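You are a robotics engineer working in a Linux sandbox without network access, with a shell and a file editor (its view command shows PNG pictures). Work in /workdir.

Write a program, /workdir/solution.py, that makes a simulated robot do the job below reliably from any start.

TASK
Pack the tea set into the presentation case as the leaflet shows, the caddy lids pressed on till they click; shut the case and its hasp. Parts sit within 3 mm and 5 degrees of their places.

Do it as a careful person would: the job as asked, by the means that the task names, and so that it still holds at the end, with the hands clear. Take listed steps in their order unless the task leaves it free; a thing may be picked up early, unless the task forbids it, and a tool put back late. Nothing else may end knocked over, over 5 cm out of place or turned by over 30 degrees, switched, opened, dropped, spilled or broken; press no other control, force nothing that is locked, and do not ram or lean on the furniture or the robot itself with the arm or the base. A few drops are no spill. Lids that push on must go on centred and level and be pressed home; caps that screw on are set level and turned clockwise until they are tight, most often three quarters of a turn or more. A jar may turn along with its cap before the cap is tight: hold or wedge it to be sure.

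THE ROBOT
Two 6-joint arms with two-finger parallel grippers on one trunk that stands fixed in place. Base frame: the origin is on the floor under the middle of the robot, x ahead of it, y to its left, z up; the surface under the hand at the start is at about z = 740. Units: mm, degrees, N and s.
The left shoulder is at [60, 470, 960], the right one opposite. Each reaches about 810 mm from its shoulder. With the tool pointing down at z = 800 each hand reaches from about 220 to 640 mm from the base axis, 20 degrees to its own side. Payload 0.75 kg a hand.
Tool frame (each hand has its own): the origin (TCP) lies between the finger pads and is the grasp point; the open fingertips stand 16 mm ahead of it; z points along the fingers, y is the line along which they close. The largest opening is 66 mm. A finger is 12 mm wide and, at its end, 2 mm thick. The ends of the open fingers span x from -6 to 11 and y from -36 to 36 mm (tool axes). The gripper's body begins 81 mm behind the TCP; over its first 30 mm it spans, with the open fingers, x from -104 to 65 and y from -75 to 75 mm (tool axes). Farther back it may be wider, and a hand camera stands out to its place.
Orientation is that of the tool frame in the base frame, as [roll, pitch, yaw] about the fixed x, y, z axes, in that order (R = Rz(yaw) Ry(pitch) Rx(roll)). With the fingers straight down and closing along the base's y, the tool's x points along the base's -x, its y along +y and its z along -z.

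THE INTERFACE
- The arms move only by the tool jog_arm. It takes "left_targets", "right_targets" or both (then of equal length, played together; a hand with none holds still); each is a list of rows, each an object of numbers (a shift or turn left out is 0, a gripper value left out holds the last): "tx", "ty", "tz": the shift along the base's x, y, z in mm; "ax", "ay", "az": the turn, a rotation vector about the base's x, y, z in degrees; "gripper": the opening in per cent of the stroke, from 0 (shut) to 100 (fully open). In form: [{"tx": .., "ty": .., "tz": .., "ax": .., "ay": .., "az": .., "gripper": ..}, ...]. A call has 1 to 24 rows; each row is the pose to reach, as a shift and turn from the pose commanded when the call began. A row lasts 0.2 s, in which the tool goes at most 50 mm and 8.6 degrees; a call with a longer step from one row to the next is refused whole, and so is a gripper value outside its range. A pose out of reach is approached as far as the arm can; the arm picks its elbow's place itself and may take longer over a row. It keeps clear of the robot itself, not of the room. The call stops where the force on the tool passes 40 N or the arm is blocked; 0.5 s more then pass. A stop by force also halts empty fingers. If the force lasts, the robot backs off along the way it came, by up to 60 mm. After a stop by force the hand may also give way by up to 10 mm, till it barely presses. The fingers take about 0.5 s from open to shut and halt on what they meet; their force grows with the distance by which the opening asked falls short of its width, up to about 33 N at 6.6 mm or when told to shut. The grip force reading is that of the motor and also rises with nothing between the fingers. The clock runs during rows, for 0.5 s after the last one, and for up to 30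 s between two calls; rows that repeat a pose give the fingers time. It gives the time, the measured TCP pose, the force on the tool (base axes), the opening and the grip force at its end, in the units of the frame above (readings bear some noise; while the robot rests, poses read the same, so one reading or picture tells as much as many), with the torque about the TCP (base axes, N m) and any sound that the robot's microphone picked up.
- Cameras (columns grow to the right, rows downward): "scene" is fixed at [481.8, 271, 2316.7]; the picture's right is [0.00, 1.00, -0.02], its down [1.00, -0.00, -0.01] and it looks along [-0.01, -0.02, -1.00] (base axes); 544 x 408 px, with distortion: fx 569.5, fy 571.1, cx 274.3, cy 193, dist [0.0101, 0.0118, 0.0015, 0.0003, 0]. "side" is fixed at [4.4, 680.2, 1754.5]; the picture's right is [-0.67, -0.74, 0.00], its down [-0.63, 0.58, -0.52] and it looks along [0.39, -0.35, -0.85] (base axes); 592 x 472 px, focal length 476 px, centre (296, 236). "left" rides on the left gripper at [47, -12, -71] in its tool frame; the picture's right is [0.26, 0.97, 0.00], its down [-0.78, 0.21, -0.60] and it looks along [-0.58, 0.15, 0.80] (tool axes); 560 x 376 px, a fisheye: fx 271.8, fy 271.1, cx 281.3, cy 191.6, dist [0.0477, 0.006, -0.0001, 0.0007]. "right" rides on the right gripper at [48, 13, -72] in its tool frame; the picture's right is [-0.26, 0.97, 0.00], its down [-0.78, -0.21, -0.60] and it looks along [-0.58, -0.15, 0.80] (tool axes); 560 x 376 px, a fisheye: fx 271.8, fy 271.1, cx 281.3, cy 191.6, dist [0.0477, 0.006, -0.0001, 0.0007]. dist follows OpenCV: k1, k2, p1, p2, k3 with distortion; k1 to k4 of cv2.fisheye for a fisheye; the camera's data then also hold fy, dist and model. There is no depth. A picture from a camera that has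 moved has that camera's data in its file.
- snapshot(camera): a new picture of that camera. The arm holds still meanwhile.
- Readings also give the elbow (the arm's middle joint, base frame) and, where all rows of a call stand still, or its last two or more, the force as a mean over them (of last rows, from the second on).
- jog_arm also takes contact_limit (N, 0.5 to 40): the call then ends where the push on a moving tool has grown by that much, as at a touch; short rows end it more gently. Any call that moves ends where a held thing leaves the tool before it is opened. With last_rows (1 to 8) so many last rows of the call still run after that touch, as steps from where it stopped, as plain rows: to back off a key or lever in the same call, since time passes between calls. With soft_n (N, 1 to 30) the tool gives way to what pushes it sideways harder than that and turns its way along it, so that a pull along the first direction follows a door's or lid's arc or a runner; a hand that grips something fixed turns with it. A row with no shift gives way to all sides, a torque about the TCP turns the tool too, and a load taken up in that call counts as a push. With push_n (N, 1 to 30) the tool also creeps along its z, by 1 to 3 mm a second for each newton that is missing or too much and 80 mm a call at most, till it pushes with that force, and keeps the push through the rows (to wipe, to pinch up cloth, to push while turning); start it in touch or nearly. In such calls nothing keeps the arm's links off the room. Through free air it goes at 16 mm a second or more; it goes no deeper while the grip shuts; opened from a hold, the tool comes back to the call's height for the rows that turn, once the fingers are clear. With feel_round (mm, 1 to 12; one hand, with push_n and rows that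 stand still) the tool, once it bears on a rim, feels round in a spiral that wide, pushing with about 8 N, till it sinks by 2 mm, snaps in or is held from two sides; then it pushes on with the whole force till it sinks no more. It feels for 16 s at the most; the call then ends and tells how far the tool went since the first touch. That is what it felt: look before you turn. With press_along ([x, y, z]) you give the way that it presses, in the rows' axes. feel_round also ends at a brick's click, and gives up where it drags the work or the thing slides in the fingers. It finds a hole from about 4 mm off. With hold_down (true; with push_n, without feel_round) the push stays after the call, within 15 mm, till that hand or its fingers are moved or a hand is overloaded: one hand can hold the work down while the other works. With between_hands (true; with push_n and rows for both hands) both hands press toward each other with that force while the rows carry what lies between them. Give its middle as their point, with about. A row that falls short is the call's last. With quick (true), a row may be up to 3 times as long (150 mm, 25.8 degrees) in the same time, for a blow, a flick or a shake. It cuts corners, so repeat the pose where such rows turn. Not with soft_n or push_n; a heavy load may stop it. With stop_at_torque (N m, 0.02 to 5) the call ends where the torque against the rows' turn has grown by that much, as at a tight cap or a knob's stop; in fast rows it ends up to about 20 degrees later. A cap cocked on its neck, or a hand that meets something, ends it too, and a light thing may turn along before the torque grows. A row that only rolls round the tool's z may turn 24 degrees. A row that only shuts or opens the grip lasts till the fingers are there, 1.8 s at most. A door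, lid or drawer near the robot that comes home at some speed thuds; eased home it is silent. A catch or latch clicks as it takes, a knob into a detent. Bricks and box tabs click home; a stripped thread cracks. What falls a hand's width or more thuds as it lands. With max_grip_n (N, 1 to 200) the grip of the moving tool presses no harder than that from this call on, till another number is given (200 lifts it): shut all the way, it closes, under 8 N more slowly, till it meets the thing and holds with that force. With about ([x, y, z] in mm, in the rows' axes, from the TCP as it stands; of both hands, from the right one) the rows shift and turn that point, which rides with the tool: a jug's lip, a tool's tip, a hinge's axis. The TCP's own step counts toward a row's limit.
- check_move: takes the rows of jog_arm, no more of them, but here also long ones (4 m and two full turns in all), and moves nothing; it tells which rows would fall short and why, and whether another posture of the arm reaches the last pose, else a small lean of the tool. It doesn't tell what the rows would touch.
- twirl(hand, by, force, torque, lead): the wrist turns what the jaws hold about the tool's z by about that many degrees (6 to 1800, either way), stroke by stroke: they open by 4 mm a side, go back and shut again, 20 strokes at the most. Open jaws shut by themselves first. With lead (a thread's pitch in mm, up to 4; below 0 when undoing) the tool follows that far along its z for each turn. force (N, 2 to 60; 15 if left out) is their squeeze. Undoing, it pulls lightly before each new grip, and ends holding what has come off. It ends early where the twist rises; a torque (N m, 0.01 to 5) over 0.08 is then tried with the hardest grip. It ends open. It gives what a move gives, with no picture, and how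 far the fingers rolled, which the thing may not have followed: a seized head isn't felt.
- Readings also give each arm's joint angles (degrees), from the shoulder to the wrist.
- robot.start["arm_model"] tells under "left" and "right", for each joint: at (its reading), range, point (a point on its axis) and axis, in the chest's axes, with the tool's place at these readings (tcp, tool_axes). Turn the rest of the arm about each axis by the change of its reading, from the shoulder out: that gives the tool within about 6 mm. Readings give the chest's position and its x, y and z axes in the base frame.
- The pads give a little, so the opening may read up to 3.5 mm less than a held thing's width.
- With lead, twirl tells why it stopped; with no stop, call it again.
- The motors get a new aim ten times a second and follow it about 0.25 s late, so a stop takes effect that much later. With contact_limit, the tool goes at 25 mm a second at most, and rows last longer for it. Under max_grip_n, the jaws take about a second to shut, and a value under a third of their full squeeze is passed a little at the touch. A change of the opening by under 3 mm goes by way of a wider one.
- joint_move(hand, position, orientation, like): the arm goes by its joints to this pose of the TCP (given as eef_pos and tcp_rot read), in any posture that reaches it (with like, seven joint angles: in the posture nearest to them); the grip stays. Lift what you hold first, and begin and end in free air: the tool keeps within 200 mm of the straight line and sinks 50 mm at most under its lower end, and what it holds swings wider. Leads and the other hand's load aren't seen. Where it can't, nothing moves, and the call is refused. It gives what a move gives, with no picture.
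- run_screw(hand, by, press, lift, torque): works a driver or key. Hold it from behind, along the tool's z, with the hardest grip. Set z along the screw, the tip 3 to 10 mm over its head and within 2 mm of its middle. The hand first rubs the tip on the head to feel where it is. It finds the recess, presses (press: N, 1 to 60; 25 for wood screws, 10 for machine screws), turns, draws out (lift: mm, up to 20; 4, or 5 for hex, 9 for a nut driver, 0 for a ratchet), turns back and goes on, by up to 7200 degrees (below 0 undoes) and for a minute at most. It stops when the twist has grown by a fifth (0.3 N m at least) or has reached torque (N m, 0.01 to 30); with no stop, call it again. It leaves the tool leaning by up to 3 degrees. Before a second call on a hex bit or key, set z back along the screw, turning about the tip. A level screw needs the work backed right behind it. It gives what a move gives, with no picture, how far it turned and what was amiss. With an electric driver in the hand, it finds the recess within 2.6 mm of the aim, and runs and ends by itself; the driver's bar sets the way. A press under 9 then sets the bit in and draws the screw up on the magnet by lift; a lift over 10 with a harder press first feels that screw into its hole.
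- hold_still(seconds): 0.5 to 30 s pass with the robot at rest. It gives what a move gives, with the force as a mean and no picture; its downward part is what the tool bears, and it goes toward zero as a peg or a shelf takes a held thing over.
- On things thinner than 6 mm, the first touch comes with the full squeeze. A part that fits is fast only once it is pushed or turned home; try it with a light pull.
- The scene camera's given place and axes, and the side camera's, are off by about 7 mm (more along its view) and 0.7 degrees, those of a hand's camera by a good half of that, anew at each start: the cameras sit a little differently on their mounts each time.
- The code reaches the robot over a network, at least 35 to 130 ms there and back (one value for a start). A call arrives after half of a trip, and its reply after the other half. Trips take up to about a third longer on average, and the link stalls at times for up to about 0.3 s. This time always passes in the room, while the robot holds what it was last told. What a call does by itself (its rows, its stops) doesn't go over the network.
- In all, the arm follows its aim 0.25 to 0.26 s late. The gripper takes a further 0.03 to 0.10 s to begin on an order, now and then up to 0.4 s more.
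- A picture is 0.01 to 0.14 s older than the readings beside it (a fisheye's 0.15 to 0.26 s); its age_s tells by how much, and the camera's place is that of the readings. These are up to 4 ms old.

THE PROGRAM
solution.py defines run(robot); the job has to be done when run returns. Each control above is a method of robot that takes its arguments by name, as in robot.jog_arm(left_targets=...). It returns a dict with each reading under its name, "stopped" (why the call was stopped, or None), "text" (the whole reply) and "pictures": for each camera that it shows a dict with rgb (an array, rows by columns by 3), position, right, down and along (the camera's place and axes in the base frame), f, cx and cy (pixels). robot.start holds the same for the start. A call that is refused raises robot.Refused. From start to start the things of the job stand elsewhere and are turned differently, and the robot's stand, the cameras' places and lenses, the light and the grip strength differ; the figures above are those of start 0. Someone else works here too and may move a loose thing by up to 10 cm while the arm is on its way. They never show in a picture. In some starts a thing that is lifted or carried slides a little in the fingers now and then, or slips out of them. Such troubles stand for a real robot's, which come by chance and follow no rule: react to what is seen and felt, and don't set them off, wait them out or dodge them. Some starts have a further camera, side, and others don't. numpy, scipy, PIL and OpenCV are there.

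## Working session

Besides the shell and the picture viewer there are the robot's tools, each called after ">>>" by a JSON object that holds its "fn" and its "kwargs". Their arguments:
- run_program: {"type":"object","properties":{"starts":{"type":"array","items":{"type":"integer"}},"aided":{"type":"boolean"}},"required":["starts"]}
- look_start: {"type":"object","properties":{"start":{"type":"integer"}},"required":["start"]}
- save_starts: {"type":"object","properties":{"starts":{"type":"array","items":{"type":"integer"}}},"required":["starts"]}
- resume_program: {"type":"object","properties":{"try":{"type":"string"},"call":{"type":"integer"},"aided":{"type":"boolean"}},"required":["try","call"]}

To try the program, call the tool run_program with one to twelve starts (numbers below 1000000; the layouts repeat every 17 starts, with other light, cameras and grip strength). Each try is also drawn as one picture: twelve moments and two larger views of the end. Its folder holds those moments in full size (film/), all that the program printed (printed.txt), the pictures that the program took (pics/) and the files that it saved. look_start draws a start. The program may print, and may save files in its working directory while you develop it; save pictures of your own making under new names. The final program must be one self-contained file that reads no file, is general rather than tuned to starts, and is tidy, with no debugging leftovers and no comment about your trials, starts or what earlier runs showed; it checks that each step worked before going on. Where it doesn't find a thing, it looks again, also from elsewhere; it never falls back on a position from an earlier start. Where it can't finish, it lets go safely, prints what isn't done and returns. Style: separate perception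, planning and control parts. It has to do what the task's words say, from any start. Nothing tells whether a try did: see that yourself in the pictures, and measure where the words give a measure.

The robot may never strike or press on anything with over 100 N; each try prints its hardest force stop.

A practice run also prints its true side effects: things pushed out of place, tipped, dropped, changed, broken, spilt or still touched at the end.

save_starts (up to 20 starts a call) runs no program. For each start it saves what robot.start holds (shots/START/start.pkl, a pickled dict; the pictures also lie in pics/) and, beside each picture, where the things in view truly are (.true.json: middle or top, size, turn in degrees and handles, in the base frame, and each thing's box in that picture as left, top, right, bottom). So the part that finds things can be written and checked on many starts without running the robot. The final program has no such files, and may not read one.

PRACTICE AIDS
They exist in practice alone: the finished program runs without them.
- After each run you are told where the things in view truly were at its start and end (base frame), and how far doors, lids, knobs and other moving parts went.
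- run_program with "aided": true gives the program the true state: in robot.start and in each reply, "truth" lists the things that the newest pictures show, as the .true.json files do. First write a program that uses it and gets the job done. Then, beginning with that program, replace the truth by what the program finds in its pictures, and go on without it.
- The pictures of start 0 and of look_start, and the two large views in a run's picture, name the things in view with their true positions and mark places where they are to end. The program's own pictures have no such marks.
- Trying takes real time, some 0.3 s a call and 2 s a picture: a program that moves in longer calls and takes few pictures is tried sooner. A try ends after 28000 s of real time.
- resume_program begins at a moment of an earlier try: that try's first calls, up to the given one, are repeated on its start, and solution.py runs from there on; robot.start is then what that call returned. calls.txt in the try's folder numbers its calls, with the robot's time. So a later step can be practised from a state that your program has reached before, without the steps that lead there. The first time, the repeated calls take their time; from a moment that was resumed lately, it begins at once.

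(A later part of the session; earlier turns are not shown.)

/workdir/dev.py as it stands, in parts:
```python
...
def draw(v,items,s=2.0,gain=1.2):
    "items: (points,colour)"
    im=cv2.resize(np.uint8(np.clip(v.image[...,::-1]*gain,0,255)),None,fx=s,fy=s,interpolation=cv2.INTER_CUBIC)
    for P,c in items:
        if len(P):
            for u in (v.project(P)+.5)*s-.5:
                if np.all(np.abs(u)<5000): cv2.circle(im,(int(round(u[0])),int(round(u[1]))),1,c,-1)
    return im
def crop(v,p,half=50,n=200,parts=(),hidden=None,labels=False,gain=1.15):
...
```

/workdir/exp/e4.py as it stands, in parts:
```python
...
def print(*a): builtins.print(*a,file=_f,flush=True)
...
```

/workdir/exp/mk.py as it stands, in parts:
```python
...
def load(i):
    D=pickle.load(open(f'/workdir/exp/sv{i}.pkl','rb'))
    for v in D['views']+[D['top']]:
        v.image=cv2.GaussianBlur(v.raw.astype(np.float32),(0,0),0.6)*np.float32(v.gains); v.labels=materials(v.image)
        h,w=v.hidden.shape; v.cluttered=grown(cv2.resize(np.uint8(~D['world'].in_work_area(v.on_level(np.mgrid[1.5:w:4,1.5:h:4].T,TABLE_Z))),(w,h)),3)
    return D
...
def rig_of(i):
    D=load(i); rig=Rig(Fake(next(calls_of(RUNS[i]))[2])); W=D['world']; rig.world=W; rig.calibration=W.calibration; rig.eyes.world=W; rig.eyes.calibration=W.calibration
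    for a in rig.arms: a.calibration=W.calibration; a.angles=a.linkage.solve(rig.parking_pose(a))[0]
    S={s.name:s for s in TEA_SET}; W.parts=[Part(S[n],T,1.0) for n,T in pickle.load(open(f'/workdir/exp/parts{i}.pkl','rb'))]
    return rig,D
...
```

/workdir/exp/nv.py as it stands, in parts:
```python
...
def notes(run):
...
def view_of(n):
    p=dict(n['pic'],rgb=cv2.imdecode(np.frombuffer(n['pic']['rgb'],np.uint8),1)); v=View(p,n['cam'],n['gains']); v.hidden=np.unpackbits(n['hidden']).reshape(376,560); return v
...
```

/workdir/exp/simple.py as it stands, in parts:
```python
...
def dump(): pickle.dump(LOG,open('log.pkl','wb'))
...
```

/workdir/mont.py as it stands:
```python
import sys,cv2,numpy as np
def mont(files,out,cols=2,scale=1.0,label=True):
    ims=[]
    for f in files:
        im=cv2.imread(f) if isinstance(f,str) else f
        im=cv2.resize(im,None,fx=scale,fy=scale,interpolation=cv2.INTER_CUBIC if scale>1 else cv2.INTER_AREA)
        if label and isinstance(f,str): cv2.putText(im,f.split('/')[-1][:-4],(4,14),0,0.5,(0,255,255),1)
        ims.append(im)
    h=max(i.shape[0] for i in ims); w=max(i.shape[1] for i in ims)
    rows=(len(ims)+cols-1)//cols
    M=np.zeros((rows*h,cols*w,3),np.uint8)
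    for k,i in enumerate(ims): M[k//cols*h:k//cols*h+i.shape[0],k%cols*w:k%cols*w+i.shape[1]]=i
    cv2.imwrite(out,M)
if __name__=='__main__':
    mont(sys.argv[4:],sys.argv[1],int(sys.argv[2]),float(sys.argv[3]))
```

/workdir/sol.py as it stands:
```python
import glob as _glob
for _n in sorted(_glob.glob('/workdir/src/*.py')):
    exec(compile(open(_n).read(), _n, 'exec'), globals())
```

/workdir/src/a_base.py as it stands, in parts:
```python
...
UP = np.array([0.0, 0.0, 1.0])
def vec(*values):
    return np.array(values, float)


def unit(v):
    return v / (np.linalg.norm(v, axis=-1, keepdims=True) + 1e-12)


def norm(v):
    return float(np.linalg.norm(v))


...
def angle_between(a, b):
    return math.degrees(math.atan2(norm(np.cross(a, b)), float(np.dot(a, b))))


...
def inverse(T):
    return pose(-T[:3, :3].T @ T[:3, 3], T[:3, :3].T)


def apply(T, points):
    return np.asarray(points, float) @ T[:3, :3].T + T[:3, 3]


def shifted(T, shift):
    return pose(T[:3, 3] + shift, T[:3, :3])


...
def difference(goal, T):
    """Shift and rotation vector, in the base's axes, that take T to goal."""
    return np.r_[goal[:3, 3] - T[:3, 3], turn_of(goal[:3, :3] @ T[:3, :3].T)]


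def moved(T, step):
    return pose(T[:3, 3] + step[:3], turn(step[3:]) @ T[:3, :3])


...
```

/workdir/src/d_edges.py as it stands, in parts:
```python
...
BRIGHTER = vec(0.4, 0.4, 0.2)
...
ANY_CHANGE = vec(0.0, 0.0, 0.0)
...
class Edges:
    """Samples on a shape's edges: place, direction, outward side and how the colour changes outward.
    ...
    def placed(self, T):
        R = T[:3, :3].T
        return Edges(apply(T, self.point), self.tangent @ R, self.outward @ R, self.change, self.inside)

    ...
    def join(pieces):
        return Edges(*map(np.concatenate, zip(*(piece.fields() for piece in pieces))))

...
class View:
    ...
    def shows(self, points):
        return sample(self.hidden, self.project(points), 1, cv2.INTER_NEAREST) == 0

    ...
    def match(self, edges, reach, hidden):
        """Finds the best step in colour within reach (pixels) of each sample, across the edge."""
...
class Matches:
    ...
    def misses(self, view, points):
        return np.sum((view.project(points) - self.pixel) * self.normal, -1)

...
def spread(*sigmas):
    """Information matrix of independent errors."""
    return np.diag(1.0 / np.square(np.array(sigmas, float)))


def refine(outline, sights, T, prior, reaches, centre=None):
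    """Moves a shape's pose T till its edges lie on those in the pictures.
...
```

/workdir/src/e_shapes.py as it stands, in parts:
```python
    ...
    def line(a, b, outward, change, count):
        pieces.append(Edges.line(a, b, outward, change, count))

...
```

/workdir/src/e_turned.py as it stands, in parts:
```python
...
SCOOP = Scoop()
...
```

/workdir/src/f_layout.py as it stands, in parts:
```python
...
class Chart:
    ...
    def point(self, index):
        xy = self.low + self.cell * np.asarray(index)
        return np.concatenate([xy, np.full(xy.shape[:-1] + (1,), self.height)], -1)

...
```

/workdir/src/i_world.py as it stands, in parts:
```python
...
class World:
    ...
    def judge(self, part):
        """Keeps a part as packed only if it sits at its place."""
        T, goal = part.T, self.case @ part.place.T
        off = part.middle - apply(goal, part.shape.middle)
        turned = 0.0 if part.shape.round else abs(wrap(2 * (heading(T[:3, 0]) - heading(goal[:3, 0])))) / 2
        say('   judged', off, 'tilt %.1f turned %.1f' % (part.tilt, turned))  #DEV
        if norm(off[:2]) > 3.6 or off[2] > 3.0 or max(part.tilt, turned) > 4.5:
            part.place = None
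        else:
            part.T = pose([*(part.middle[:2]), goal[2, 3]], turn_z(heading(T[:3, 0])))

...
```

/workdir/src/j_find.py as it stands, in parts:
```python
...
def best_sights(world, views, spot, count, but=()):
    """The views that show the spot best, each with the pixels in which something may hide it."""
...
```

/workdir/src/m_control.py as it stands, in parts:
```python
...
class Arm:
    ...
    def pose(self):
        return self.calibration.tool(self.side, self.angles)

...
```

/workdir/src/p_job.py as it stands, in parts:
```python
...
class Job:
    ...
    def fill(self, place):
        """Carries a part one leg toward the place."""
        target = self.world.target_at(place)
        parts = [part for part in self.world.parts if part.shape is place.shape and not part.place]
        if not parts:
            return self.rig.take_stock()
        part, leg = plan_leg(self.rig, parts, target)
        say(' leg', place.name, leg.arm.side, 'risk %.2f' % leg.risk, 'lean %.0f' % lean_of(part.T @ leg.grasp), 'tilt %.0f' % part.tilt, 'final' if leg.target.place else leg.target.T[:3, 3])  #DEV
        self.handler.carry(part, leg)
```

View /workdir/v/a.png

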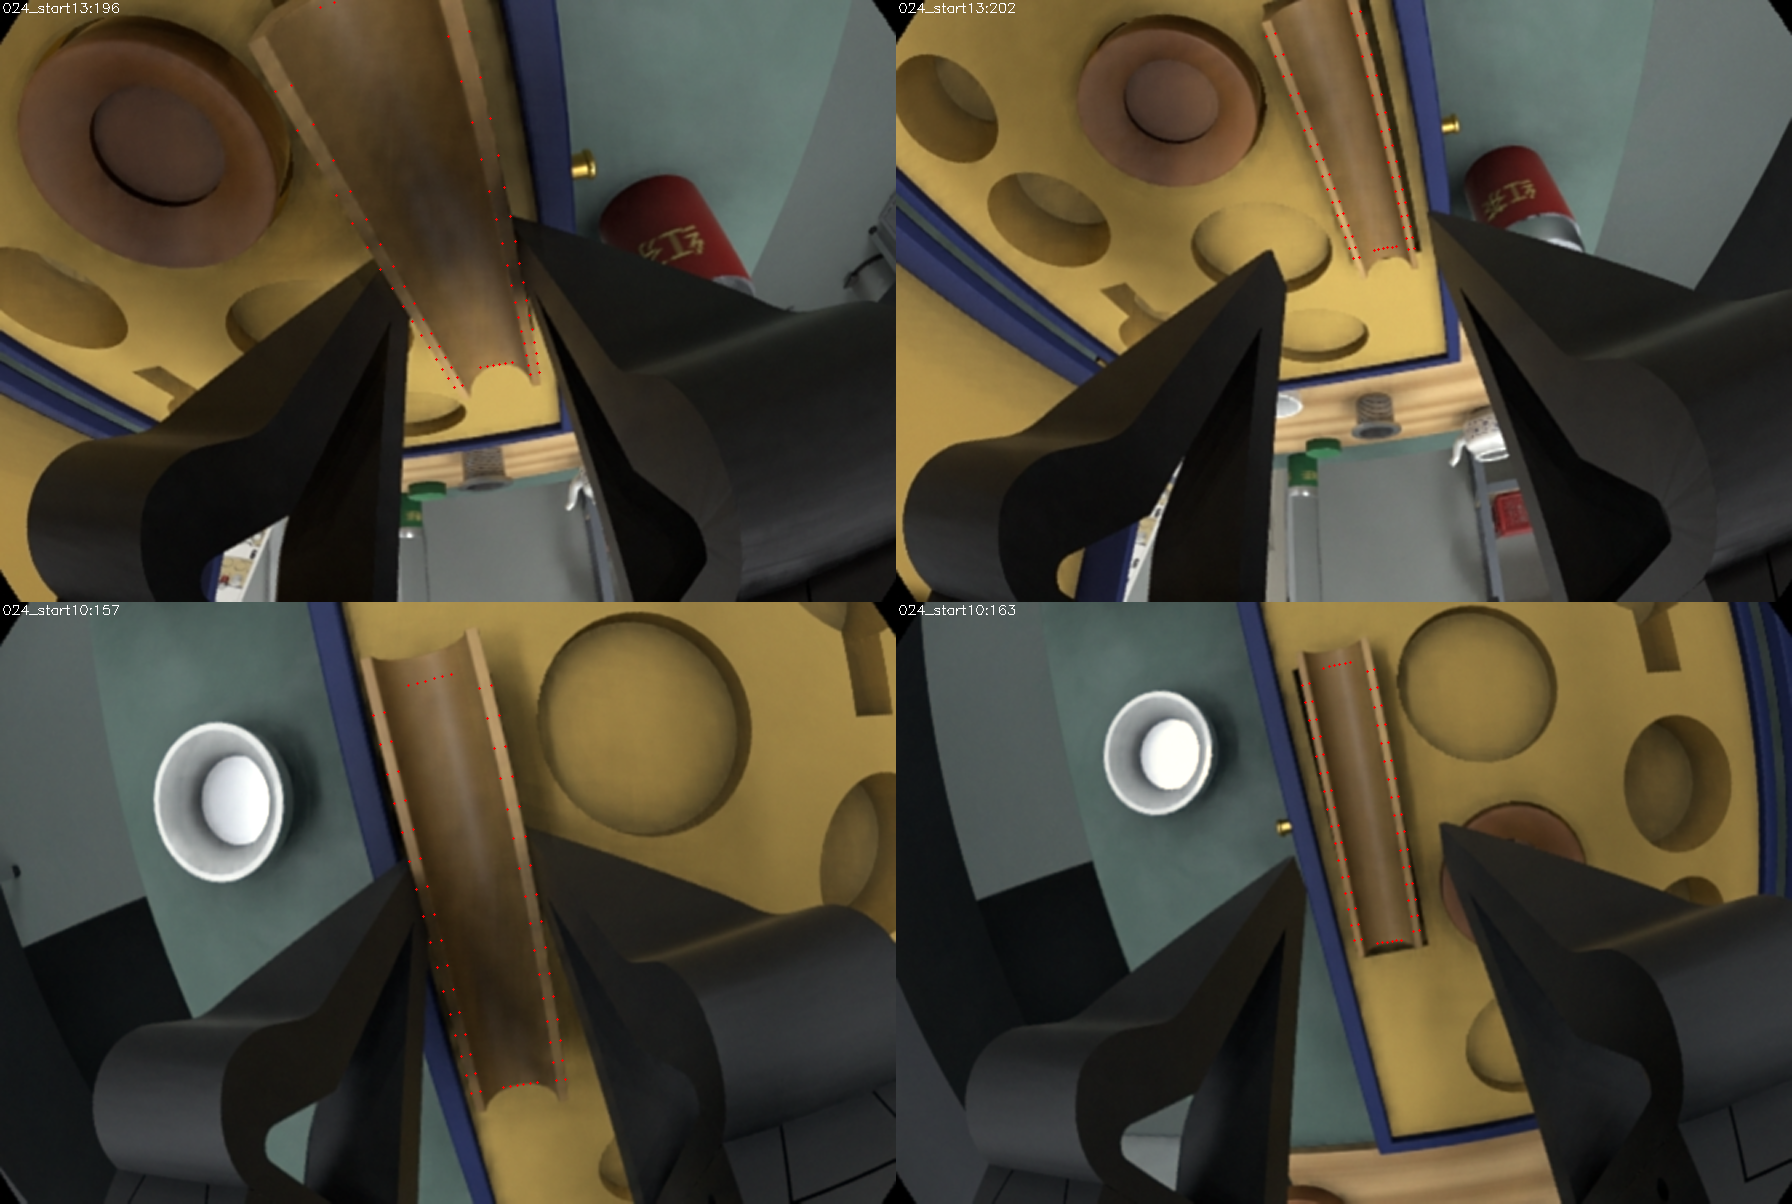

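```bash
cd /workdir && cat > exp/sc1.py <<'E'
from nv import *
import glob, pickle
out=[]
for run in sorted(os.listdir('runs')):
    if run<'018' : continue
    try: N=notes(run)
    except Exception as e: continue
    for n in N:
        if n['shape']=='scoop': out.append(dict(n,run=run)); print(run,n['n'],n['what'],round(n['merit'],2))
pickle.dump(out,open('v/scoops.pkl','wb'))
ims=[]
for n in out[:8]:
    v=view_of(n)
    for e in (1,-1):
        p=apply(n['T'],vec(55*e,0,6)); ims.append(crop(v,p,20,300,(),None))
mont(ims,'v/a.png',6,1)
E
./py exp/sc1.py; sed -n 1,209p src/d_edges.py
```

```text
023_start4 309 hover 0.83
023_start4 316 held 0.69
023_start4 318 held 0.76
023_start4 323 held 0.75
023_start4 329 held 0.72
023_start4 337 held 0.73
023_start4 351 held 0.69
023_start4 357 left 0.76
023_start4 359 hover 0.86
023_start4 361 hover 0.85
023_start4 367 held 0.73
023_start4 369 held 0.73
023_start4 374 held 0.78
023_start4 382 held 0.7
023_start4 390 held 0.75
023_start4 404 held 0.74
023_start4 409 left 0.81
023_start4 411 hover 0.86
023_start4 417 held 0.64
023_start4 419 held 0.8
023_start4 428 held 0.83
023_start4 437 held 0.7
023_start4 443 held 0.76
023_start4 456 held 0.8
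023_start4 461 left 0.83
023_start4 463 hover 0.86
023_start4 469 held 0.76
023_start4 471 held 0.81
023_start4 476 held 0.82
023_start4 484 left 0.85
024_start10 149 hover 0.75
024_start10 155 held 0.71
024_start10 157 held 0.72
024_start10 163 left 0.85
024_start13 187 hover 0.84
024_start13 194 held 0.57
024_start13 196 held 0.59
024_start13 202 left 0.86
# ======================================================================
# Perception: fitting the edges of a known shape to a picture
# ======================================================================

BRIGHTER = vec(0.4, 0.4, 0.2)
YELLOWER = vec(0.5, 0.5, -1.0)
BLUER = vec(-0.3, -0.7, 1.0)
REDDER = vec(1.0, -0.6, -0.4)
ANY_CHANGE = vec(0.0, 0.0, 0.0)
MIRROR = 1 << 15
CLOSE = 1.5  # pixels per millimetre


class Edges:
    """Samples on a shape's edges: place, direction, outward side and how the colour changes outward.

    Where inside is not 0, its bits name the materials that have to end at the edge; a MIRROR may show any colour.
    """

    def __init__(self, point, tangent, outward, change, inside=0):
        self.point = np.atleast_2d(point)
        self.tangent, self.outward, self.change = (
            np.broadcast_to(a, self.point.shape) for a in (tangent, outward, change))
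        self.inside = np.broadcast_to(inside, len(self.point))

    def __len__(self):
        return len(self.point)

    def fields(self):
        return self.point, self.tangent, self.outward, self.change, self.inside

    def __getitem__(self, keep):
        return Edges(*(field[keep] for field in self.fields()))

    def placed(self, T):
        R = T[:3, :3].T
        return Edges(apply(T, self.point), self.tangent @ R, self.outward @ R, self.change, self.inside)

    @staticmethod
    def join(pieces):
        return Edges(*map(np.concatenate, zip(*(piece.fields() for piece in pieces))))

    @staticmethod
    def line(a, b, outward, change, count, inside=0):
        a, b = np.asarray(a, float), np.asarray(b, float)
        t = (np.arange(count)[:, None] + 0.5) / count
        return Edges(a + t * (b - a), unit(b - a), np.asarray(outward, float), change, inside)

    @staticmethod
    def circle(centre, radius, change, count=36):
        a = (np.arange(count) + 0.5) * 2 * np.pi / count
        radial = np.c_[np.cos(a), np.sin(a), 0 * a]
        return Edges(centre + radius * radial, np.c_[-np.sin(a), np.cos(a), 0 * a], radial, change)


def bits(*kinds):
    return sum(1 << kind for kind in kinds)


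def strength(step, change):
    """How much of the expected change a step in colour has; where any change will do, tint counts most."""
    unsigned = np.sqrt(np.maximum(3.0 * np.sum(step ** 2, -1) - 8.0 * step.mean(-1) ** 2, 0.0))
    return np.where(change.any(-1), np.sum(step * change, -1), unsigned)


def sample(image, pixels, border=0, method=cv2.INTER_LINEAR):
    shape = pixels.shape[:-1]
    flat = np.ascontiguousarray(pixels, np.float32).reshape(-1, 2)
    rows = -(-len(flat) // 1024) or 1
    padded = np.zeros((rows * 1024, 2), np.float32)
    padded[:len(flat)] = flat
    out = cv2.remap(image, padded.reshape(rows, 1024, 2), None, method, borderValue=(border,) * 4)
    return out.reshape((rows * 1024,) + image.shape[2:])[:len(flat)].reshape(shape + image.shape[2:])


class View:
    """A picture with its lens and the camera's pose.

    It marks the pixels that the robot's own fingers hide, and those that have the room's clutter behind them.
    """

    def __init__(self, picture, T=None, gains=(1.0, 1.0, 1.0)):
        self.lens = Lens(picture)
        self.raw = np.asarray(picture['rgb'])[..., :3]
        self.hidden, self.cluttered = np.zeros((2,) + self.raw.shape[:2], np.uint8)
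        if self.lens.fisheye:
            black = (cv2.blur(self.raw.max(2), (3, 3)) < 4).astype(np.uint8)
            rows, columns = np.indices(black.shape)
            black[np.hypot(columns - self.lens.c[0], rows - self.lens.c[1]) < 0.5 * self.lens.width] = 0
            self.hidden = cv2.dilate(black, np.ones((13, 13), np.uint8))
        self.place(camera_pose(picture) if T is None else T)
        self.image = cv2.GaussianBlur(self.raw.astype(np.float32), (0, 0), 0.6) * np.float32(gains)
        self.labels = materials(self.image)

    def place(self, T):
        self.T, self.to_camera, self.eye = T, inverse(T), T[:3, 3]

    def project(self, points):
        return self.lens.project(apply(self.to_camera, points))

    def rays(self, pixels):
        return self.lens.rays(pixels) @ self.T[:3, :3].T

    def on_level(self, pixels, height):
        d = self.rays(pixels)
        return self.eye + d * ((height - self.eye[2]) / np.minimum(d[..., 2], -1e-3))[..., None]

    def shows(self, points):
        return sample(self.hidden, self.project(points), 1, cv2.INTER_NEAREST) == 0

    def scale_at(self, point):
        """Pixels per millimetre."""
        return self.lens.f[0] / max(norm(point - self.eye), 1.0)

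    def trace(self, edges):
        """Pixels of the edge samples and their outward normals in the picture."""
        p = edges.point
        uv, along, out = self.project(np.stack([p, p + 0.1 * edges.tangent, p + 0.1 * edges.outward]))
        t = unit(along - uv)
        n = np.c_[-t[:, 1], t[:, 0]]
        return uv, n * np.where(np.sum((out - uv) * n, 1) < 0, -1.0, 1.0)[:, None]

    def holds(self, pixels, inside):
        """Whether the pixels show one of the materials whose bits are set."""
        return (inside >> sample(self.labels, pixels, DARK, cv2.INTER_NEAREST)) & 1

    def lenient(self, edges, pixels):
        """Whether an edge counts at the pixels without its materials: in close views, and against clutter."""
        return (self.scale_at(edges.point.mean(0)) > CLOSE) | (sample(self.cluttered, pixels, 0, cv2.INTER_NEAREST) > 0)

    def match(self, edges, reach, hidden):
        """Finds the best step in colour within reach (pixels) of each sample, across the edge."""
        uv, n = self.trace(edges)
        visible = sample(hidden, uv, 1, cv2.INTER_NEAREST) == 0
        edges, uv, n = edges[visible], uv[visible], n[visible]
        t = np.c_[n[:, 1], -n[:, 0]]
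        step = 0.5 if reach < 4 else 1.0
        s = np.arange(-math.ceil(reach / step) - 2, math.ceil(reach / step) + 3) * step
        line = uv[:, None] + n[:, None] * s[:, None]
        profile = sample(self.image, line + t[:, None] * vec(-0.8, 0.8)[:, None, None, None]).mean(0)
        slope = (profile[:, 2:] - profile[:, :-2]) / (2 * step)
        d = strength(slope, edges.change[:, None])
        line, s, middle = line[:, 2:-2], s[2:-2], d[:, 1:-1]
        peak = (middle >= d[:, 2:]) & (middle > d[:, :-2]) & (middle > 2.0)
        peak &= sample(hidden, line, 1, cv2.INTER_NEAREST) == 0
        merit = peak * np.sqrt(np.abs(middle)) * np.exp(-0.7 * (s / reach) ** 2)
        if edges.inside.any():
            within, beyond = self.holds(line + n[:, None] * vec(-2.2, 2.6)[:, None, None, None], edges.inside[:, None])
            bounds = ((within | (edges.inside >= MIRROR)[:, None]) > beyond) | (edges.inside == 0)[:, None]
            merit *= np.where(bounds, 1.0, 0.5 * self.lenient(edges, uv)[:, None])
        i, k = np.arange(len(uv)), merit.argmax(1)
        bend = np.minimum(d[i, k] - 2 * d[i, k + 1] + d[i, k + 2], -1e-6)
        offset = s[k] + step * np.clip(0.5 * (d[i, k] - d[i, k + 2]) / bend, -0.5, 0.5)
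        return Matches(visible, uv + n * offset[:, None], n, merit[i, k] > 0)


class Matches:
    """Which samples of some edges are visible, and for these, where the picture has its edge."""

    def __init__(self, visible, pixel, normal, found):
        self.visible, self.pixel, self.normal, self.found = visible, pixel, normal, found

    def misses(self, view, points):
        return np.sum((view.project(points) - self.pixel) * self.normal, -1)

    def normal_equations(self, view, points, pivot, width):
        """Robust least squares for a shift and a turn (radians) about the pivot; also how many samples agree."""
        points = points[self.visible]
        miss = self.misses(view, points + np.vstack([np.zeros(3), 0.05 * np.eye(3)])[:, None])
        slide = (miss[1:] - miss[0]).T / 0.05
        J = np.c_[slide, np.cross(points - pivot, slide)]
        weight = self.found / (1 + (miss[0] / (1.5 * width)) ** 2) ** 2 / (2.0 * width) ** 2
        leeway = np.maximum(0.9, 0.5 * view.lens.f[0] / np.linalg.norm(points - view.eye, axis=1))
        agreeing = np.sum(self.found * np.exp(-0.5 * (miss[0] / leeway) ** 2))
        return J.T @ (J * weight[:, None]), -J.T @ (weight * miss[0]), agreeing


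class Fit:
    """A shape's pose, and how many of its visible edge samples agree with it."""

    def __init__(self, T, agreeing, visible):
        self.T, self.agreeing, self.visible = T, agreeing, visible
        self.support = agreeing / (visible + 6.0)


def spread(*sigmas):
    """Information matrix of independent errors."""
    return np.diag(1.0 / np.square(np.array(sigmas, float)))


def refine(outline, sights, T, prior, reaches, centre=None):
    """Moves a shape's pose T till its edges lie on those in the pictures.

    sights are (view, hidden pixels); outline(eye) gives the edges that show from the eye, in the shape's frame.
    prior is the information on the pose's shift and turn (base axes) from centre, which is T if left out.
    """
    centre = T if centre is None else centre
    units = np.r_[np.ones(3), np.radians(np.ones(3))]
    for reach in reaches:
        width = max(0.45, 0.22 * reach)
        shapes = [outline(apply(inverse(T), view.eye)) for view, _ in sights]
        found = [view.match(edges.placed(T), reach, hidden) for (view, hidden), edges in zip(sights, shapes)]
        for _ in range(2):
            sums = [matches.normal_equations(view, apply(T, edges.point), T[:3, 3], width)
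                    for (view, _), edges, matches in zip(sights, shapes, found)]
            information, pull, agreeing = (sum(terms) for terms in zip(*sums))
            information, pull = information * np.outer(units, units), pull * units
            T = moved(T, np.linalg.solve(information + prior, pull + prior @ difference(centre, T)))
    return Fit(T, agreeing, sum(matches.visible.sum() for matches in found))
```

View /workdir/v/a.png

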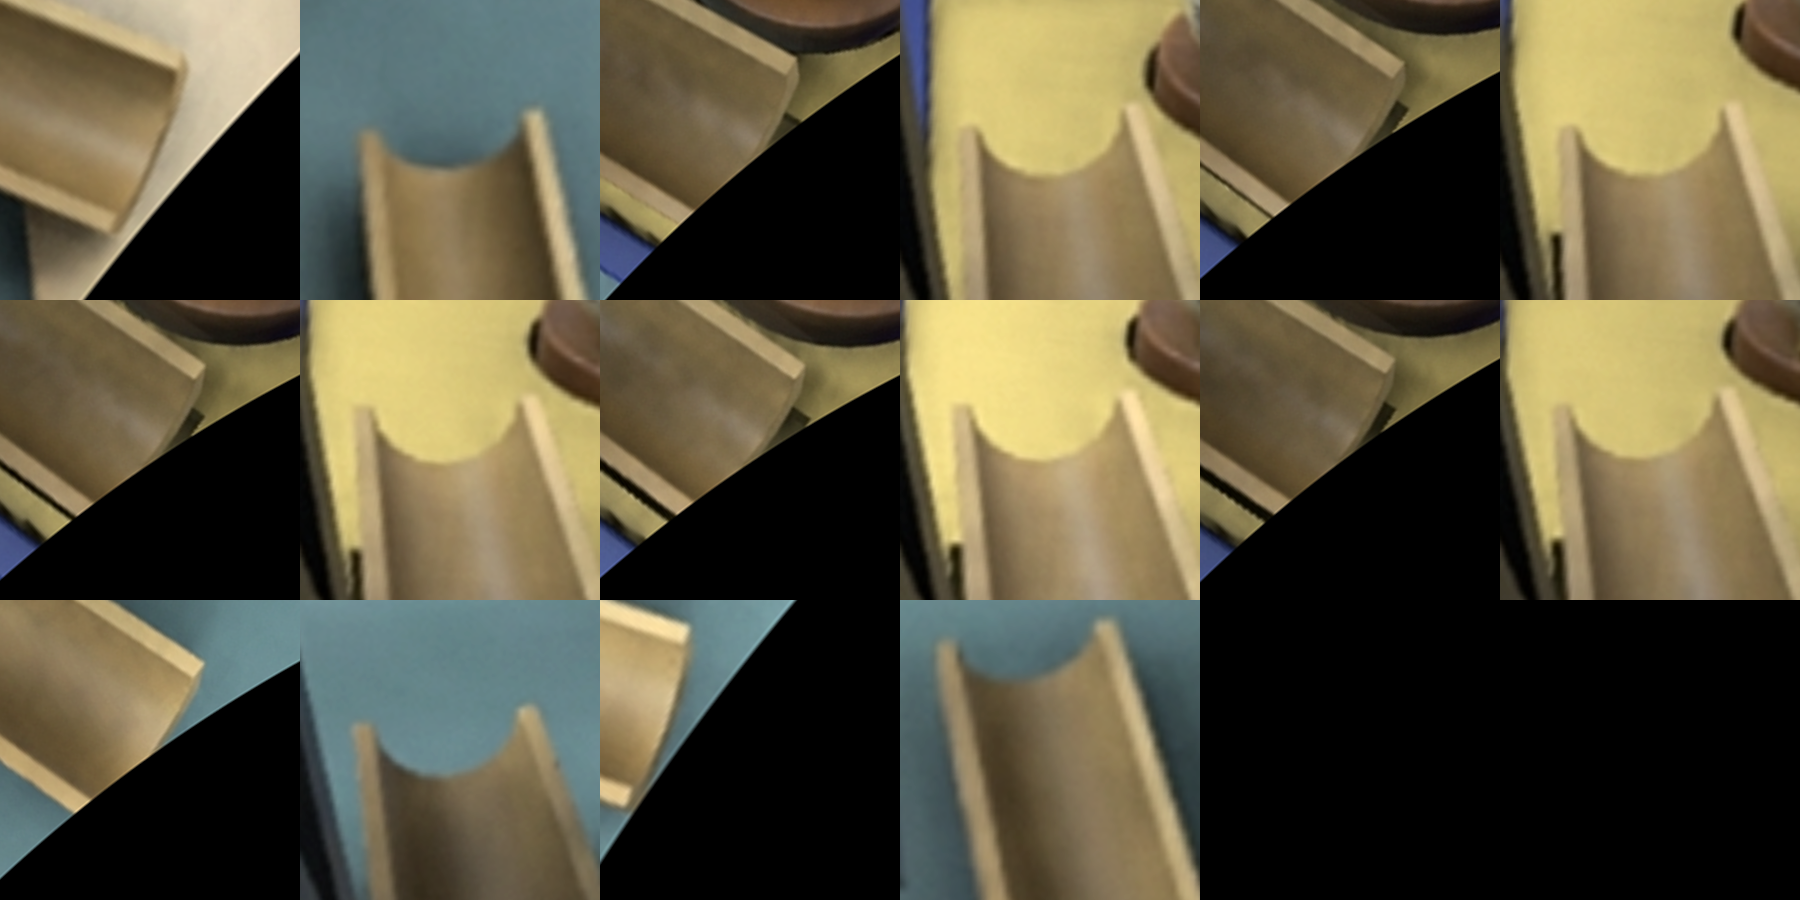

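```bash
cd /workdir && cat > exp/sc2.py <<'E'
from nv import *
import pickle
from scipy.optimize import least_squares
N=pickle.load(open('v/scoops.pkl','rb'))
N=[n for n in N if n['what']!='held' or n['n'] in (316,337,367,390,417,443,469,155,157,194,196)]
def outline(p,eye):
    L,R,r,dz=p; H=R-dz   # dz: axis above the rims
    Ry,ry=math.sqrt(R*R-dz*dz),math.sqrt(r*r-dz*dz); P=[]
    for s in (1,-1):
        for y,ch in ((Ry,-BRIGHTER),(ry,BRIGHTER)):
            P.append(Edges.line(vec(-L+2,s*y,H),vec(L-2,s*y,H),vec(0,s,0),ch,20))
        for e in (1,-1): P.append(Edges.line(vec(e*L,s*(ry+.6),H),vec(e*L,s*(Ry-.6),H),vec(e,0,0),ANY_CHANGE,2))
    return P
def arcs(p,out):
    L,R,r,dz=p; P=[]
    a=np.radians(np.linspace(-65,65,12))
    for e,o in zip((1,-1),out):
        rr=R if o else r
        P.append(Edges(np.c_[e*L+0*a,rr*np.sin(a),R-rr*np.cos(a)],np.c_[0*a,np.cos(a),np.sin(a)],vec(e,0,0),ANY_CHANGE))
    return P
def edges(p,out): return Edges.join(outline(p,None)+arcs(p,out))
V=[view_of(n) for n in N]; Ts=[n['T'].copy() for n in N]
p=np.array([55.,12.6,10.2,0.5])
for i,(n,v) in enumerate(zip(N,V)):
    T=Ts[i]; eye=apply(inverse(T),v.eye); n['out']=(eye[0]>55,eye[0]<-55); best=None
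    for dx in (0,-3,3):
      for dzz in (0,-3,3):
        T0=T@pose(vec(dx,0,dzz-2))
        f=refine(lambda eye: edges(p,n['out']),[(v,v.hidden)],T0,spread(8,8,8,6,6,6),(7,5,4,3,2))
        if best is None or f.support>best.support: best=f
    Ts[i]=best.T
for it in range(4):
    M=[v.match(edges(p,n['out']).placed(T),3 if it<2 else 2,v.hidden) for n,v,T in zip(N,V,Ts)]
    def res(x):
        q=np.r_[55.,x[:3]]; o=[]
        for i,(n,v,T,m) in enumerate(zip(N,V,Ts,M)):
            d=x[3+6*i:9+6*i]; o.append((m.misses(v,apply(moved(T,d),edges(q,n['out']).point[m.visible])))[m.found]); o.append(d*0.02)
        return np.concatenate(o)
    r=least_squares(res,np.r_[p[1:],np.zeros(6*len(N))],loss='cauchy',f_scale=0.5,max_nfev=8)
    p=np.r_[55.,r.x[:3]]; Ts=[moved(T,r.x[3+6*i:9+6*i]) for i,T in enumerate(Ts)]
    print(p,np.median(np.abs(r.fun)))
for n,T,v in zip(N,Ts,V):
    print(n['run'],n['n'],n['what'],'z %.1f was %.1f'%(T[2,3],n['was'][2,3]),'dist %.0f'%norm(v.eye-T[:3,3]),difference(T,n['was']),'tilt %.1f'%angle_between(T[:3,2],UP))
pickle.dump((p,Ts),open('v/scfit.pkl','wb'))
ims=[draw(v,[(apply(T,edges(p,n['out']).point),(0,0,255))],1.6) for n,v,T in list(zip(N,V,Ts))[-6:-2]]
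mont(ims,'v/a.png',2,1)
E
time ./py exp/sc2.py
```

```text
[55.   12.29  9.86  0.19] 0.1415136749914187
[55.   12.2   9.79  0.18] 0.12190029193550755
[55.   12.19  9.78  0.19] 0.11528931918168624
[55.   12.16  9.75  0.21] 0.112455375942447
023_start4 309 hover z 750.9 was 745.0 dist 160 [ 0.45 -0.89  5.98 -3.57 -5.72 -0.04] tilt 8.3
023_start4 316 held z 802.2 was 798.6 dist 103 [-1.37 -1.44  3.61 -3.51  4.52  0.04] tilt 5.9
023_start4 337 held z 790.6 was 788.8 dist 104 [-0.9   0.09  1.88  0.24  0.52  0.03] tilt 0.5
023_start4 357 left z 744.0 was 740.0 dist 153 [-14.94   2.25   4.05   2.46  -0.98   0.14] tilt 2.6
023_start4 359 hover z 742.9 was 739.3 dist 167 [13.09  0.05  3.6   0.24 -1.21 -0.12] tilt 1.2
023_start4 361 hover z 743.7 was 738.7 dist 160 [-1.05  1.16  4.93  2.35 -1.03  0.15] tilt 2.6
023_start4 367 held z 803.3 was 800.4 dist 103 [ 2.11 -1.5   2.96 -0.71 -9.14 -0.28] tilt 9.0
023_start4 390 held z 792.5 was 791.5 dist 104 [ 0.48  2.51  1.03  0.21 -4.09 -0.35] tilt 4.1
023_start4 409 left z 744.2 was 740.0 dist 160 [ 5.27  2.47  4.23  6.05 -0.78  0.07] tilt 6.1
023_start4 411 hover z 742.9 was 738.9 dist 161 [ 0.69  0.74  4.    1.17 -1.12  0.12] tilt 1.6
023_start4 417 held z 803.1 was 800.1 dist 103 [ 1.77 -1.56  3.   -1.   -7.27 -0.56] tilt 7.4
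023_start4 443 held z 790.2 was 789.7 dist 104 [ 0.68  1.28  0.59 -1.09 -5.27 -0.18] tilt 5.4
023_start4 461 left z 743.2 was 740.0 dist 162 [ 2.8   1.82  3.15  1.41 -1.29  0.14] tilt 1.9
023_start4 463 hover z 743.0 was 739.2 dist 162 [-0.24  0.46  3.75  0.17 -1.28  0.11] tilt 1.3
023_start4 469 held z 804.3 was 800.5 dist 102 [ 0.   -1.16  3.79  1.09  0.1  -0.22] tilt 1.2
023_start4 484 left z 776.4 was 773.8 dist 163 [ 1.62  1.37  2.64  0.88 -4.14 -0.37] tilt 4.2
024_start10 149 hover z 749.5 was 748.0 dist 160 [-1.    3.58  1.53  1.1   0.41  0.18] tilt 1.2
024_start10 155 held z 801.0 was 797.1 dist 103 [-0.2   0.73  3.92  0.15 -0.75 -0.29] tilt 0.5
024_start10 157 held z 790.5 was 787.8 dist 103 [ 0.52  2.44  2.75  0.52 -0.94 -0.06] tilt 1.1
024_start10 163 left z 777.4 was 773.8 dist 162 [ 1.87  1.66  3.64  3.56  1.19 -2.38] tilt 3.7
024_start13 187 hover z 751.6 was 748.0 dist 151 [ 0.04  1.74  3.65 -0.13 -1.36 -1.76] tilt 1.4
024_start13 194 held z 804.1 was 799.1 dist 93 [0.09 0.74 4.96 0.43 0.16 0.03] tilt 0.7
024_start13 196 held z 787.0 was 787.2 dist 92 [-0.01  0.9  -0.24 -0.98 -0.95 -0.46] tilt 1.1
024_start13 202 left z 776.4 was 773.8 dist 152 [1.52 0.71 2.6  0.57 3.82 0.25] tilt 3.9
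real	1m33.416s
user	1m26.390s
sys	0m4.962s
```

```bash
cd /workdir && cat exp/sr.py exp/mk.py | head -90; ls fp* ; cat fpall
```

```text
"replay the looks of a run's first calls and print the calibration: sr.py RUN upto"
from mk import *
import sol; sol.say=lambda *a:None
np.set_printoptions(precision=1,suppress=True,linewidth=200)
def replay(run,upto,show=True):
    it=(c for c in calls_of(run) if c[0]!='note'); robot=Fake(next(it)[2]); rig=Rig(robot); views=[]; c=rig.calibration
    rig.world.survey_from_above(rig.eyes.overhead(robot.start['pictures']['scene']))
    if show: print('seat',[c._part((s,'mount')) for s in SIDES])
    for i,(n,k,o) in enumerate(it,1):
        if i>upto: break
        robot.o=o
        if n=='jog_arm': rig.arms['right_targets' in k].take(o)
        elif k['camera']=='scene': top=rig.eyes.find_landmarks()
        else:
            v=rig.eyes.look(rig.arms[k['camera']=='right']); v.n=i; views.append(v); s=v.side
            if show: print(i,s,{k[0]:'%d/%d'%tuple(x) for k,x in v.support.items()},v.astray,'j',c._part((s,'joints')),'st',c._part((s,'stand')),'case',c._part('case'))
    return rig,views
if __name__=='__main__':
    rig,views=replay(sys.argv[1],int(sys.argv[2])); ims=[]
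    for v in views:
        if str(v.n) in sys.argv[3:]:
            W=rig.world; ims.append(draw(v,[(apply(T,W.landmark_outline(n,apply(inverse(T),v.eye)).point),(0,0,255)) for n,T in W.landmarks().items()],1.0))
    if ims:
        from mont import mont; mont(ims,'v/a.png',3,1)
from dev import *
from sol import *
RUNS={int(os.path.basename(r).split('start')[1]):os.path.basename(r) for r in glob.glob('/workdir/runs/01[123]_start*')}
def truth_of(run):
    d={}
    for n,k,o in calls_of(run,False):
        for t in o.get('truth') or []: d[(t['name'],tuple(t['centre']))]=t
    return list(d.values())
def load(i):
    D=pickle.load(open(f'/workdir/exp/sv{i}.pkl','rb'))
    for v in D['views']+[D['top']]:
        v.image=cv2.GaussianBlur(v.raw.astype(np.float32),(0,0),0.6)*np.float32(v.gains); v.labels=materials(v.image)
        h,w=v.hidden.shape; v.cluttered=grown(cv2.resize(np.uint8(~D['world'].in_work_area(v.on_level(np.mgrid[1.5:w:4,1.5:h:4].T,TABLE_Z))),(w,h)),3)
    return D
class Fake:
    def __init__(s,start): s.start=start
    def snapshot(s,**k): return s.o
if __name__=='__main__':
  for i in range(17):
    it=(c for c in calls_of(RUNS[i]) if c[0]!='note'); robot=Fake(next(it)[2]); rig=Rig(robot); views=[]
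    rig.world.survey_from_above(rig.eyes.overhead(robot.start['pictures']['scene']))
    for n,k,o in it:
        robot.o=o
        if n=='jog_arm': rig.arms['right_targets' in k].take(o)
        elif k['camera']=='scene': top=rig.eyes.find_landmarks()
        else: views.append(rig.eyes.look(rig.arms[k['camera']=='right']))
    a=[v.astray for v in views if v.astray]
    for v in views: rig.eyes.relocate(v)
    if a: print('astray',a)
    top.place(rig.calibration.mount('scene'))
    print(i,len(views),' '.join('%d/%d'%tuple(np.sum(list(v.support.values()),0)) if v.support else '-' for v in views))
    for v in views+[top]:
        v.gains=(v.image/np.maximum(cv2.GaussianBlur(v.raw.astype(np.float32),(0,0),0.6),1e-6))[200,280]; del v.image, v.labels
    pickle.dump(dict(world=rig.world,views=views,top=top,truth=truth_of(RUNS[i])),open(f'exp/sv{i}.pkl','wb'))
def rig_of(i):
    D=load(i); rig=Rig(Fake(next(calls_of(RUNS[i]))[2])); W=D['world']; rig.world=W; rig.calibration=W.calibration; rig.eyes.world=W; rig.eyes.calibration=W.calibration
    for a in rig.arms: a.calibration=W.calibration; a.angles=a.linkage.solve(rig.parking_pose(a))[0]
    S={s.name:s for s in TEA_SET}; W.parts=[Part(S[n],T,1.0) for n,T in pickle.load(open(f'/workdir/exp/parts{i}.pkl','rb'))]
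    return rig,D
def survey_of(run,upto):
    it=(c for c in calls_of(run) if c[0]!='note'); robot=Fake(next(it)[2]); rig=Rig(robot); views=[]
    rig.world.survey_from_above(rig.eyes.overhead(robot.start['pictures']['scene']))
    for i,(n,k,o) in enumerate(it):
        if i>=upto: break
        robot.o=o
        if n=='jog_arm': rig.arms['right_targets' in k].take(o)
        elif k['camera']=='scene': top=rig.eyes.find_landmarks()
        else: views.append(rig.eyes.look(rig.arms[k['camera']=='right']))
    for v in views: rig.eyes.relocate(v)
    return rig,views,top
fpall
./py exp/fp.py 0 1 2 3 4 5 6 7 8 > v/o1.txt 2>&1 & ./py exp/fp.py 9 10 11 12 13 14 15 16 > v/o2.txt 2>&1; wait; cat v/o1.txt v/o2.txt
```

```bash
cd /workdir && cat > exp/sc3.py <<'E'
from mk import *
import sol; sol.say=lambda *a:None
from mont import mont
np.set_printoptions(precision=1,suppress=True,linewidth=200)
def edges(eye,L=55.,R=12.1,r=9.7):
    P=[]; a=np.radians(np.linspace(-65,65,8))
    for s in (1,-1):
        for y,ch in ((R,-BRIGHTER),(r,BRIGHTER)): P.append(Edges.line(vec(-L+2,s*y,R),vec(L-2,s*y,R),vec(0,s,0),ch,20))
        rr=R if s*eye[0]>L else r
        P.append(Edges(np.c_[s*L+0*a,rr*np.sin(a),R-rr*np.cos(a)],np.c_[0*a,np.cos(a),np.sin(a)],vec(s,0,0),ANY_CHANGE))
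    return Edges.join(P)
ims=[]
for i in range(17):
    rig,D=rig_of(i); W=rig.world; p=next(p for p in W.parts if p.shape is SCOOP)
    S=best_sights(W,D['views'],p.T[:3,3],4,[p])
    f=max((refine(edges,S,shifted(p.T,UP*z),spread(8,8,8,1,1,6),(4,3,2,2)) for z in (-2,0,2,4)),key=lambda f:f.support)
    sights=[unit(v.eye-p.T[:3,3]) for v,_ in S]
    print(i,len(S),'span %.0f'%max(angle_between(a,b) for a in sights for b in sights),'foot %.1f ground %.1f'%(f.T[2,3],p.T[2,3]),'sup %.2f'%f.support,'tilt %.0f'%p.tilt)
    v=min((v for v in D['views'] if v.shows(p.T[None,:3,3])[0] and norm(v.eye-p.T[:3,3])<420),key=lambda v:unit(v.eye-p.T[:3,3])[2])
    ims.append(crop(v,p.middle,65,300,(),None))
mont(ims,'v/a.png',6,1)
E
./py exp/sc3.py
```

```text
0 3 span 50 foot 751.1 ground 748.0 sup 0.81 tilt 0
1 3 span 30 foot 751.7 ground 748.0 sup 0.86 tilt 0
2 3 span 38 foot 752.2 ground 748.0 sup 0.86 tilt 0
3 2 span 46 foot 749.7 ground 745.8 sup 0.81 tilt 6
4 3 span 41 foot 748.5 ground 744.9 sup 0.47 tilt 5
5 4 span 43 foot 752.2 ground 748.0 sup 0.76 tilt 0
6 4 span 44 foot 748.9 ground 745.2 sup 0.83 tilt 5
7 3 span 38 foot 752.2 ground 748.0 sup 0.74 tilt 0
8 3 span 16 foot 752.2 ground 748.0 sup 0.91 tilt 0
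9 2 span 52 foot 753.0 ground 748.0 sup 0.78 tilt 0
10 3 span 41 foot 752.1 ground 748.0 sup 0.89 tilt 0
11 3 span 24 foot 753.5 ground 748.0 sup 0.92 tilt 0
12 3 span 40 foot 743.7 ground 748.0 sup 0.48 tilt 0
13 2 span 52 foot 750.7 ground 748.0 sup 0.86 tilt 0
14 2 span 12 foot 739.7 ground 740.0 sup 0.93 tilt 0
15 3 span 23 foot 750.0 ground 744.8 sup 0.89 tilt 5
16 2 span 18 foot 752.4 ground 748.0 sup 0.89 tilt 0
```

View /workdir/v/a.png

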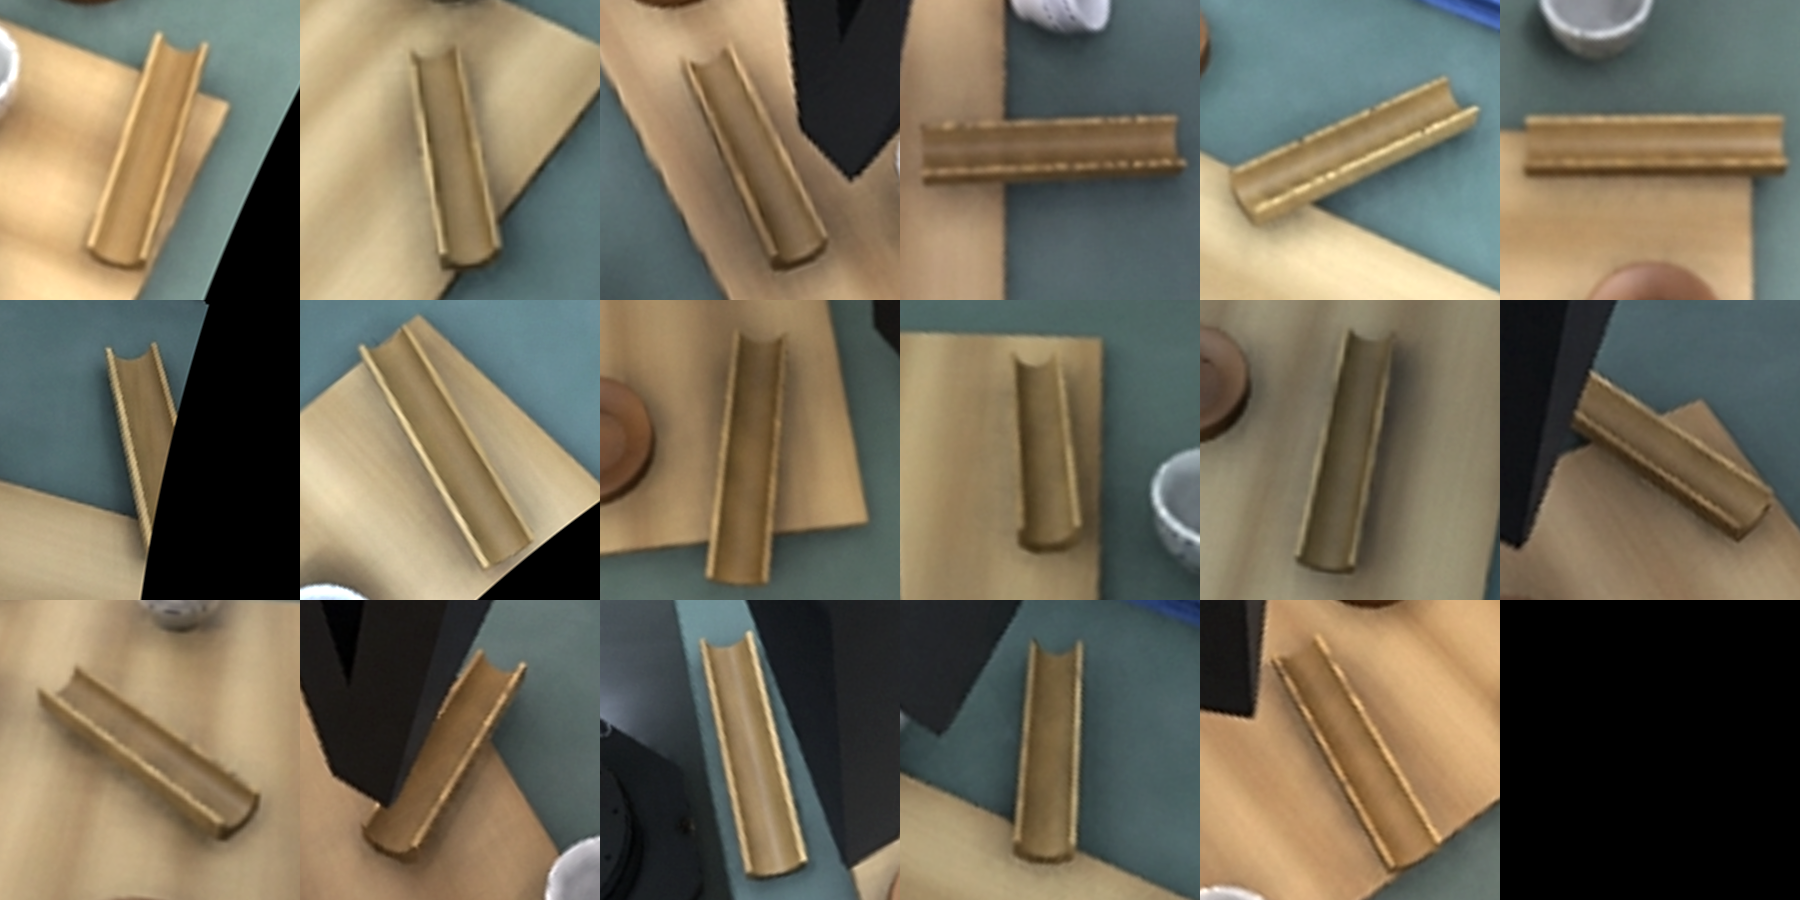

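```bash
cd /workdir && cat > exp/sc4.py <<'E'
from nv import *
import pickle
ims=[]
for run,ns in (('024_start10',(163,)),('024_start13',(202,)),('023_start4',(484,))):
    N={x['n']:x for x in notes(run)}
    for k in ns:
        x=N[k]; v=view_of(x)
        for e in (1,-1): ims.append(crop(v,apply(x['was'],vec(53*e,0,8)),24,300,(),None))
for run in ('024_start10','024_start13','023_start3'):
    N=[x for x in notes(run) if x['shape']=='saucer' and x['what']=='left']
    x=N[-1]; v=view_of(x); print(run,x['n'])
    ims.append(cv2.resize(v.raw[...,::-1],None,fx=1.07,fy=1.07)[:300,:600].copy())
mont(ims[:6],'v/a.png',6,1); a=cv2.imread('v/a.png'); b=np.hstack([cv2.resize(i,(600,300)) for i in ims[6:]]); cv2.imwrite('v/a.png',np.vstack([a[:,:1800],b]))
E
./py exp/sc4.py
```

```text
024_start10 146
024_start13 184Traceback (most recent call last):
  File "/workdir/exp/sc4.py", line 11, in <module>
    x=N[-1]; v=view_of(x); print(run,x['n'])
      ~^^^^
IndexError: list index out of range
```

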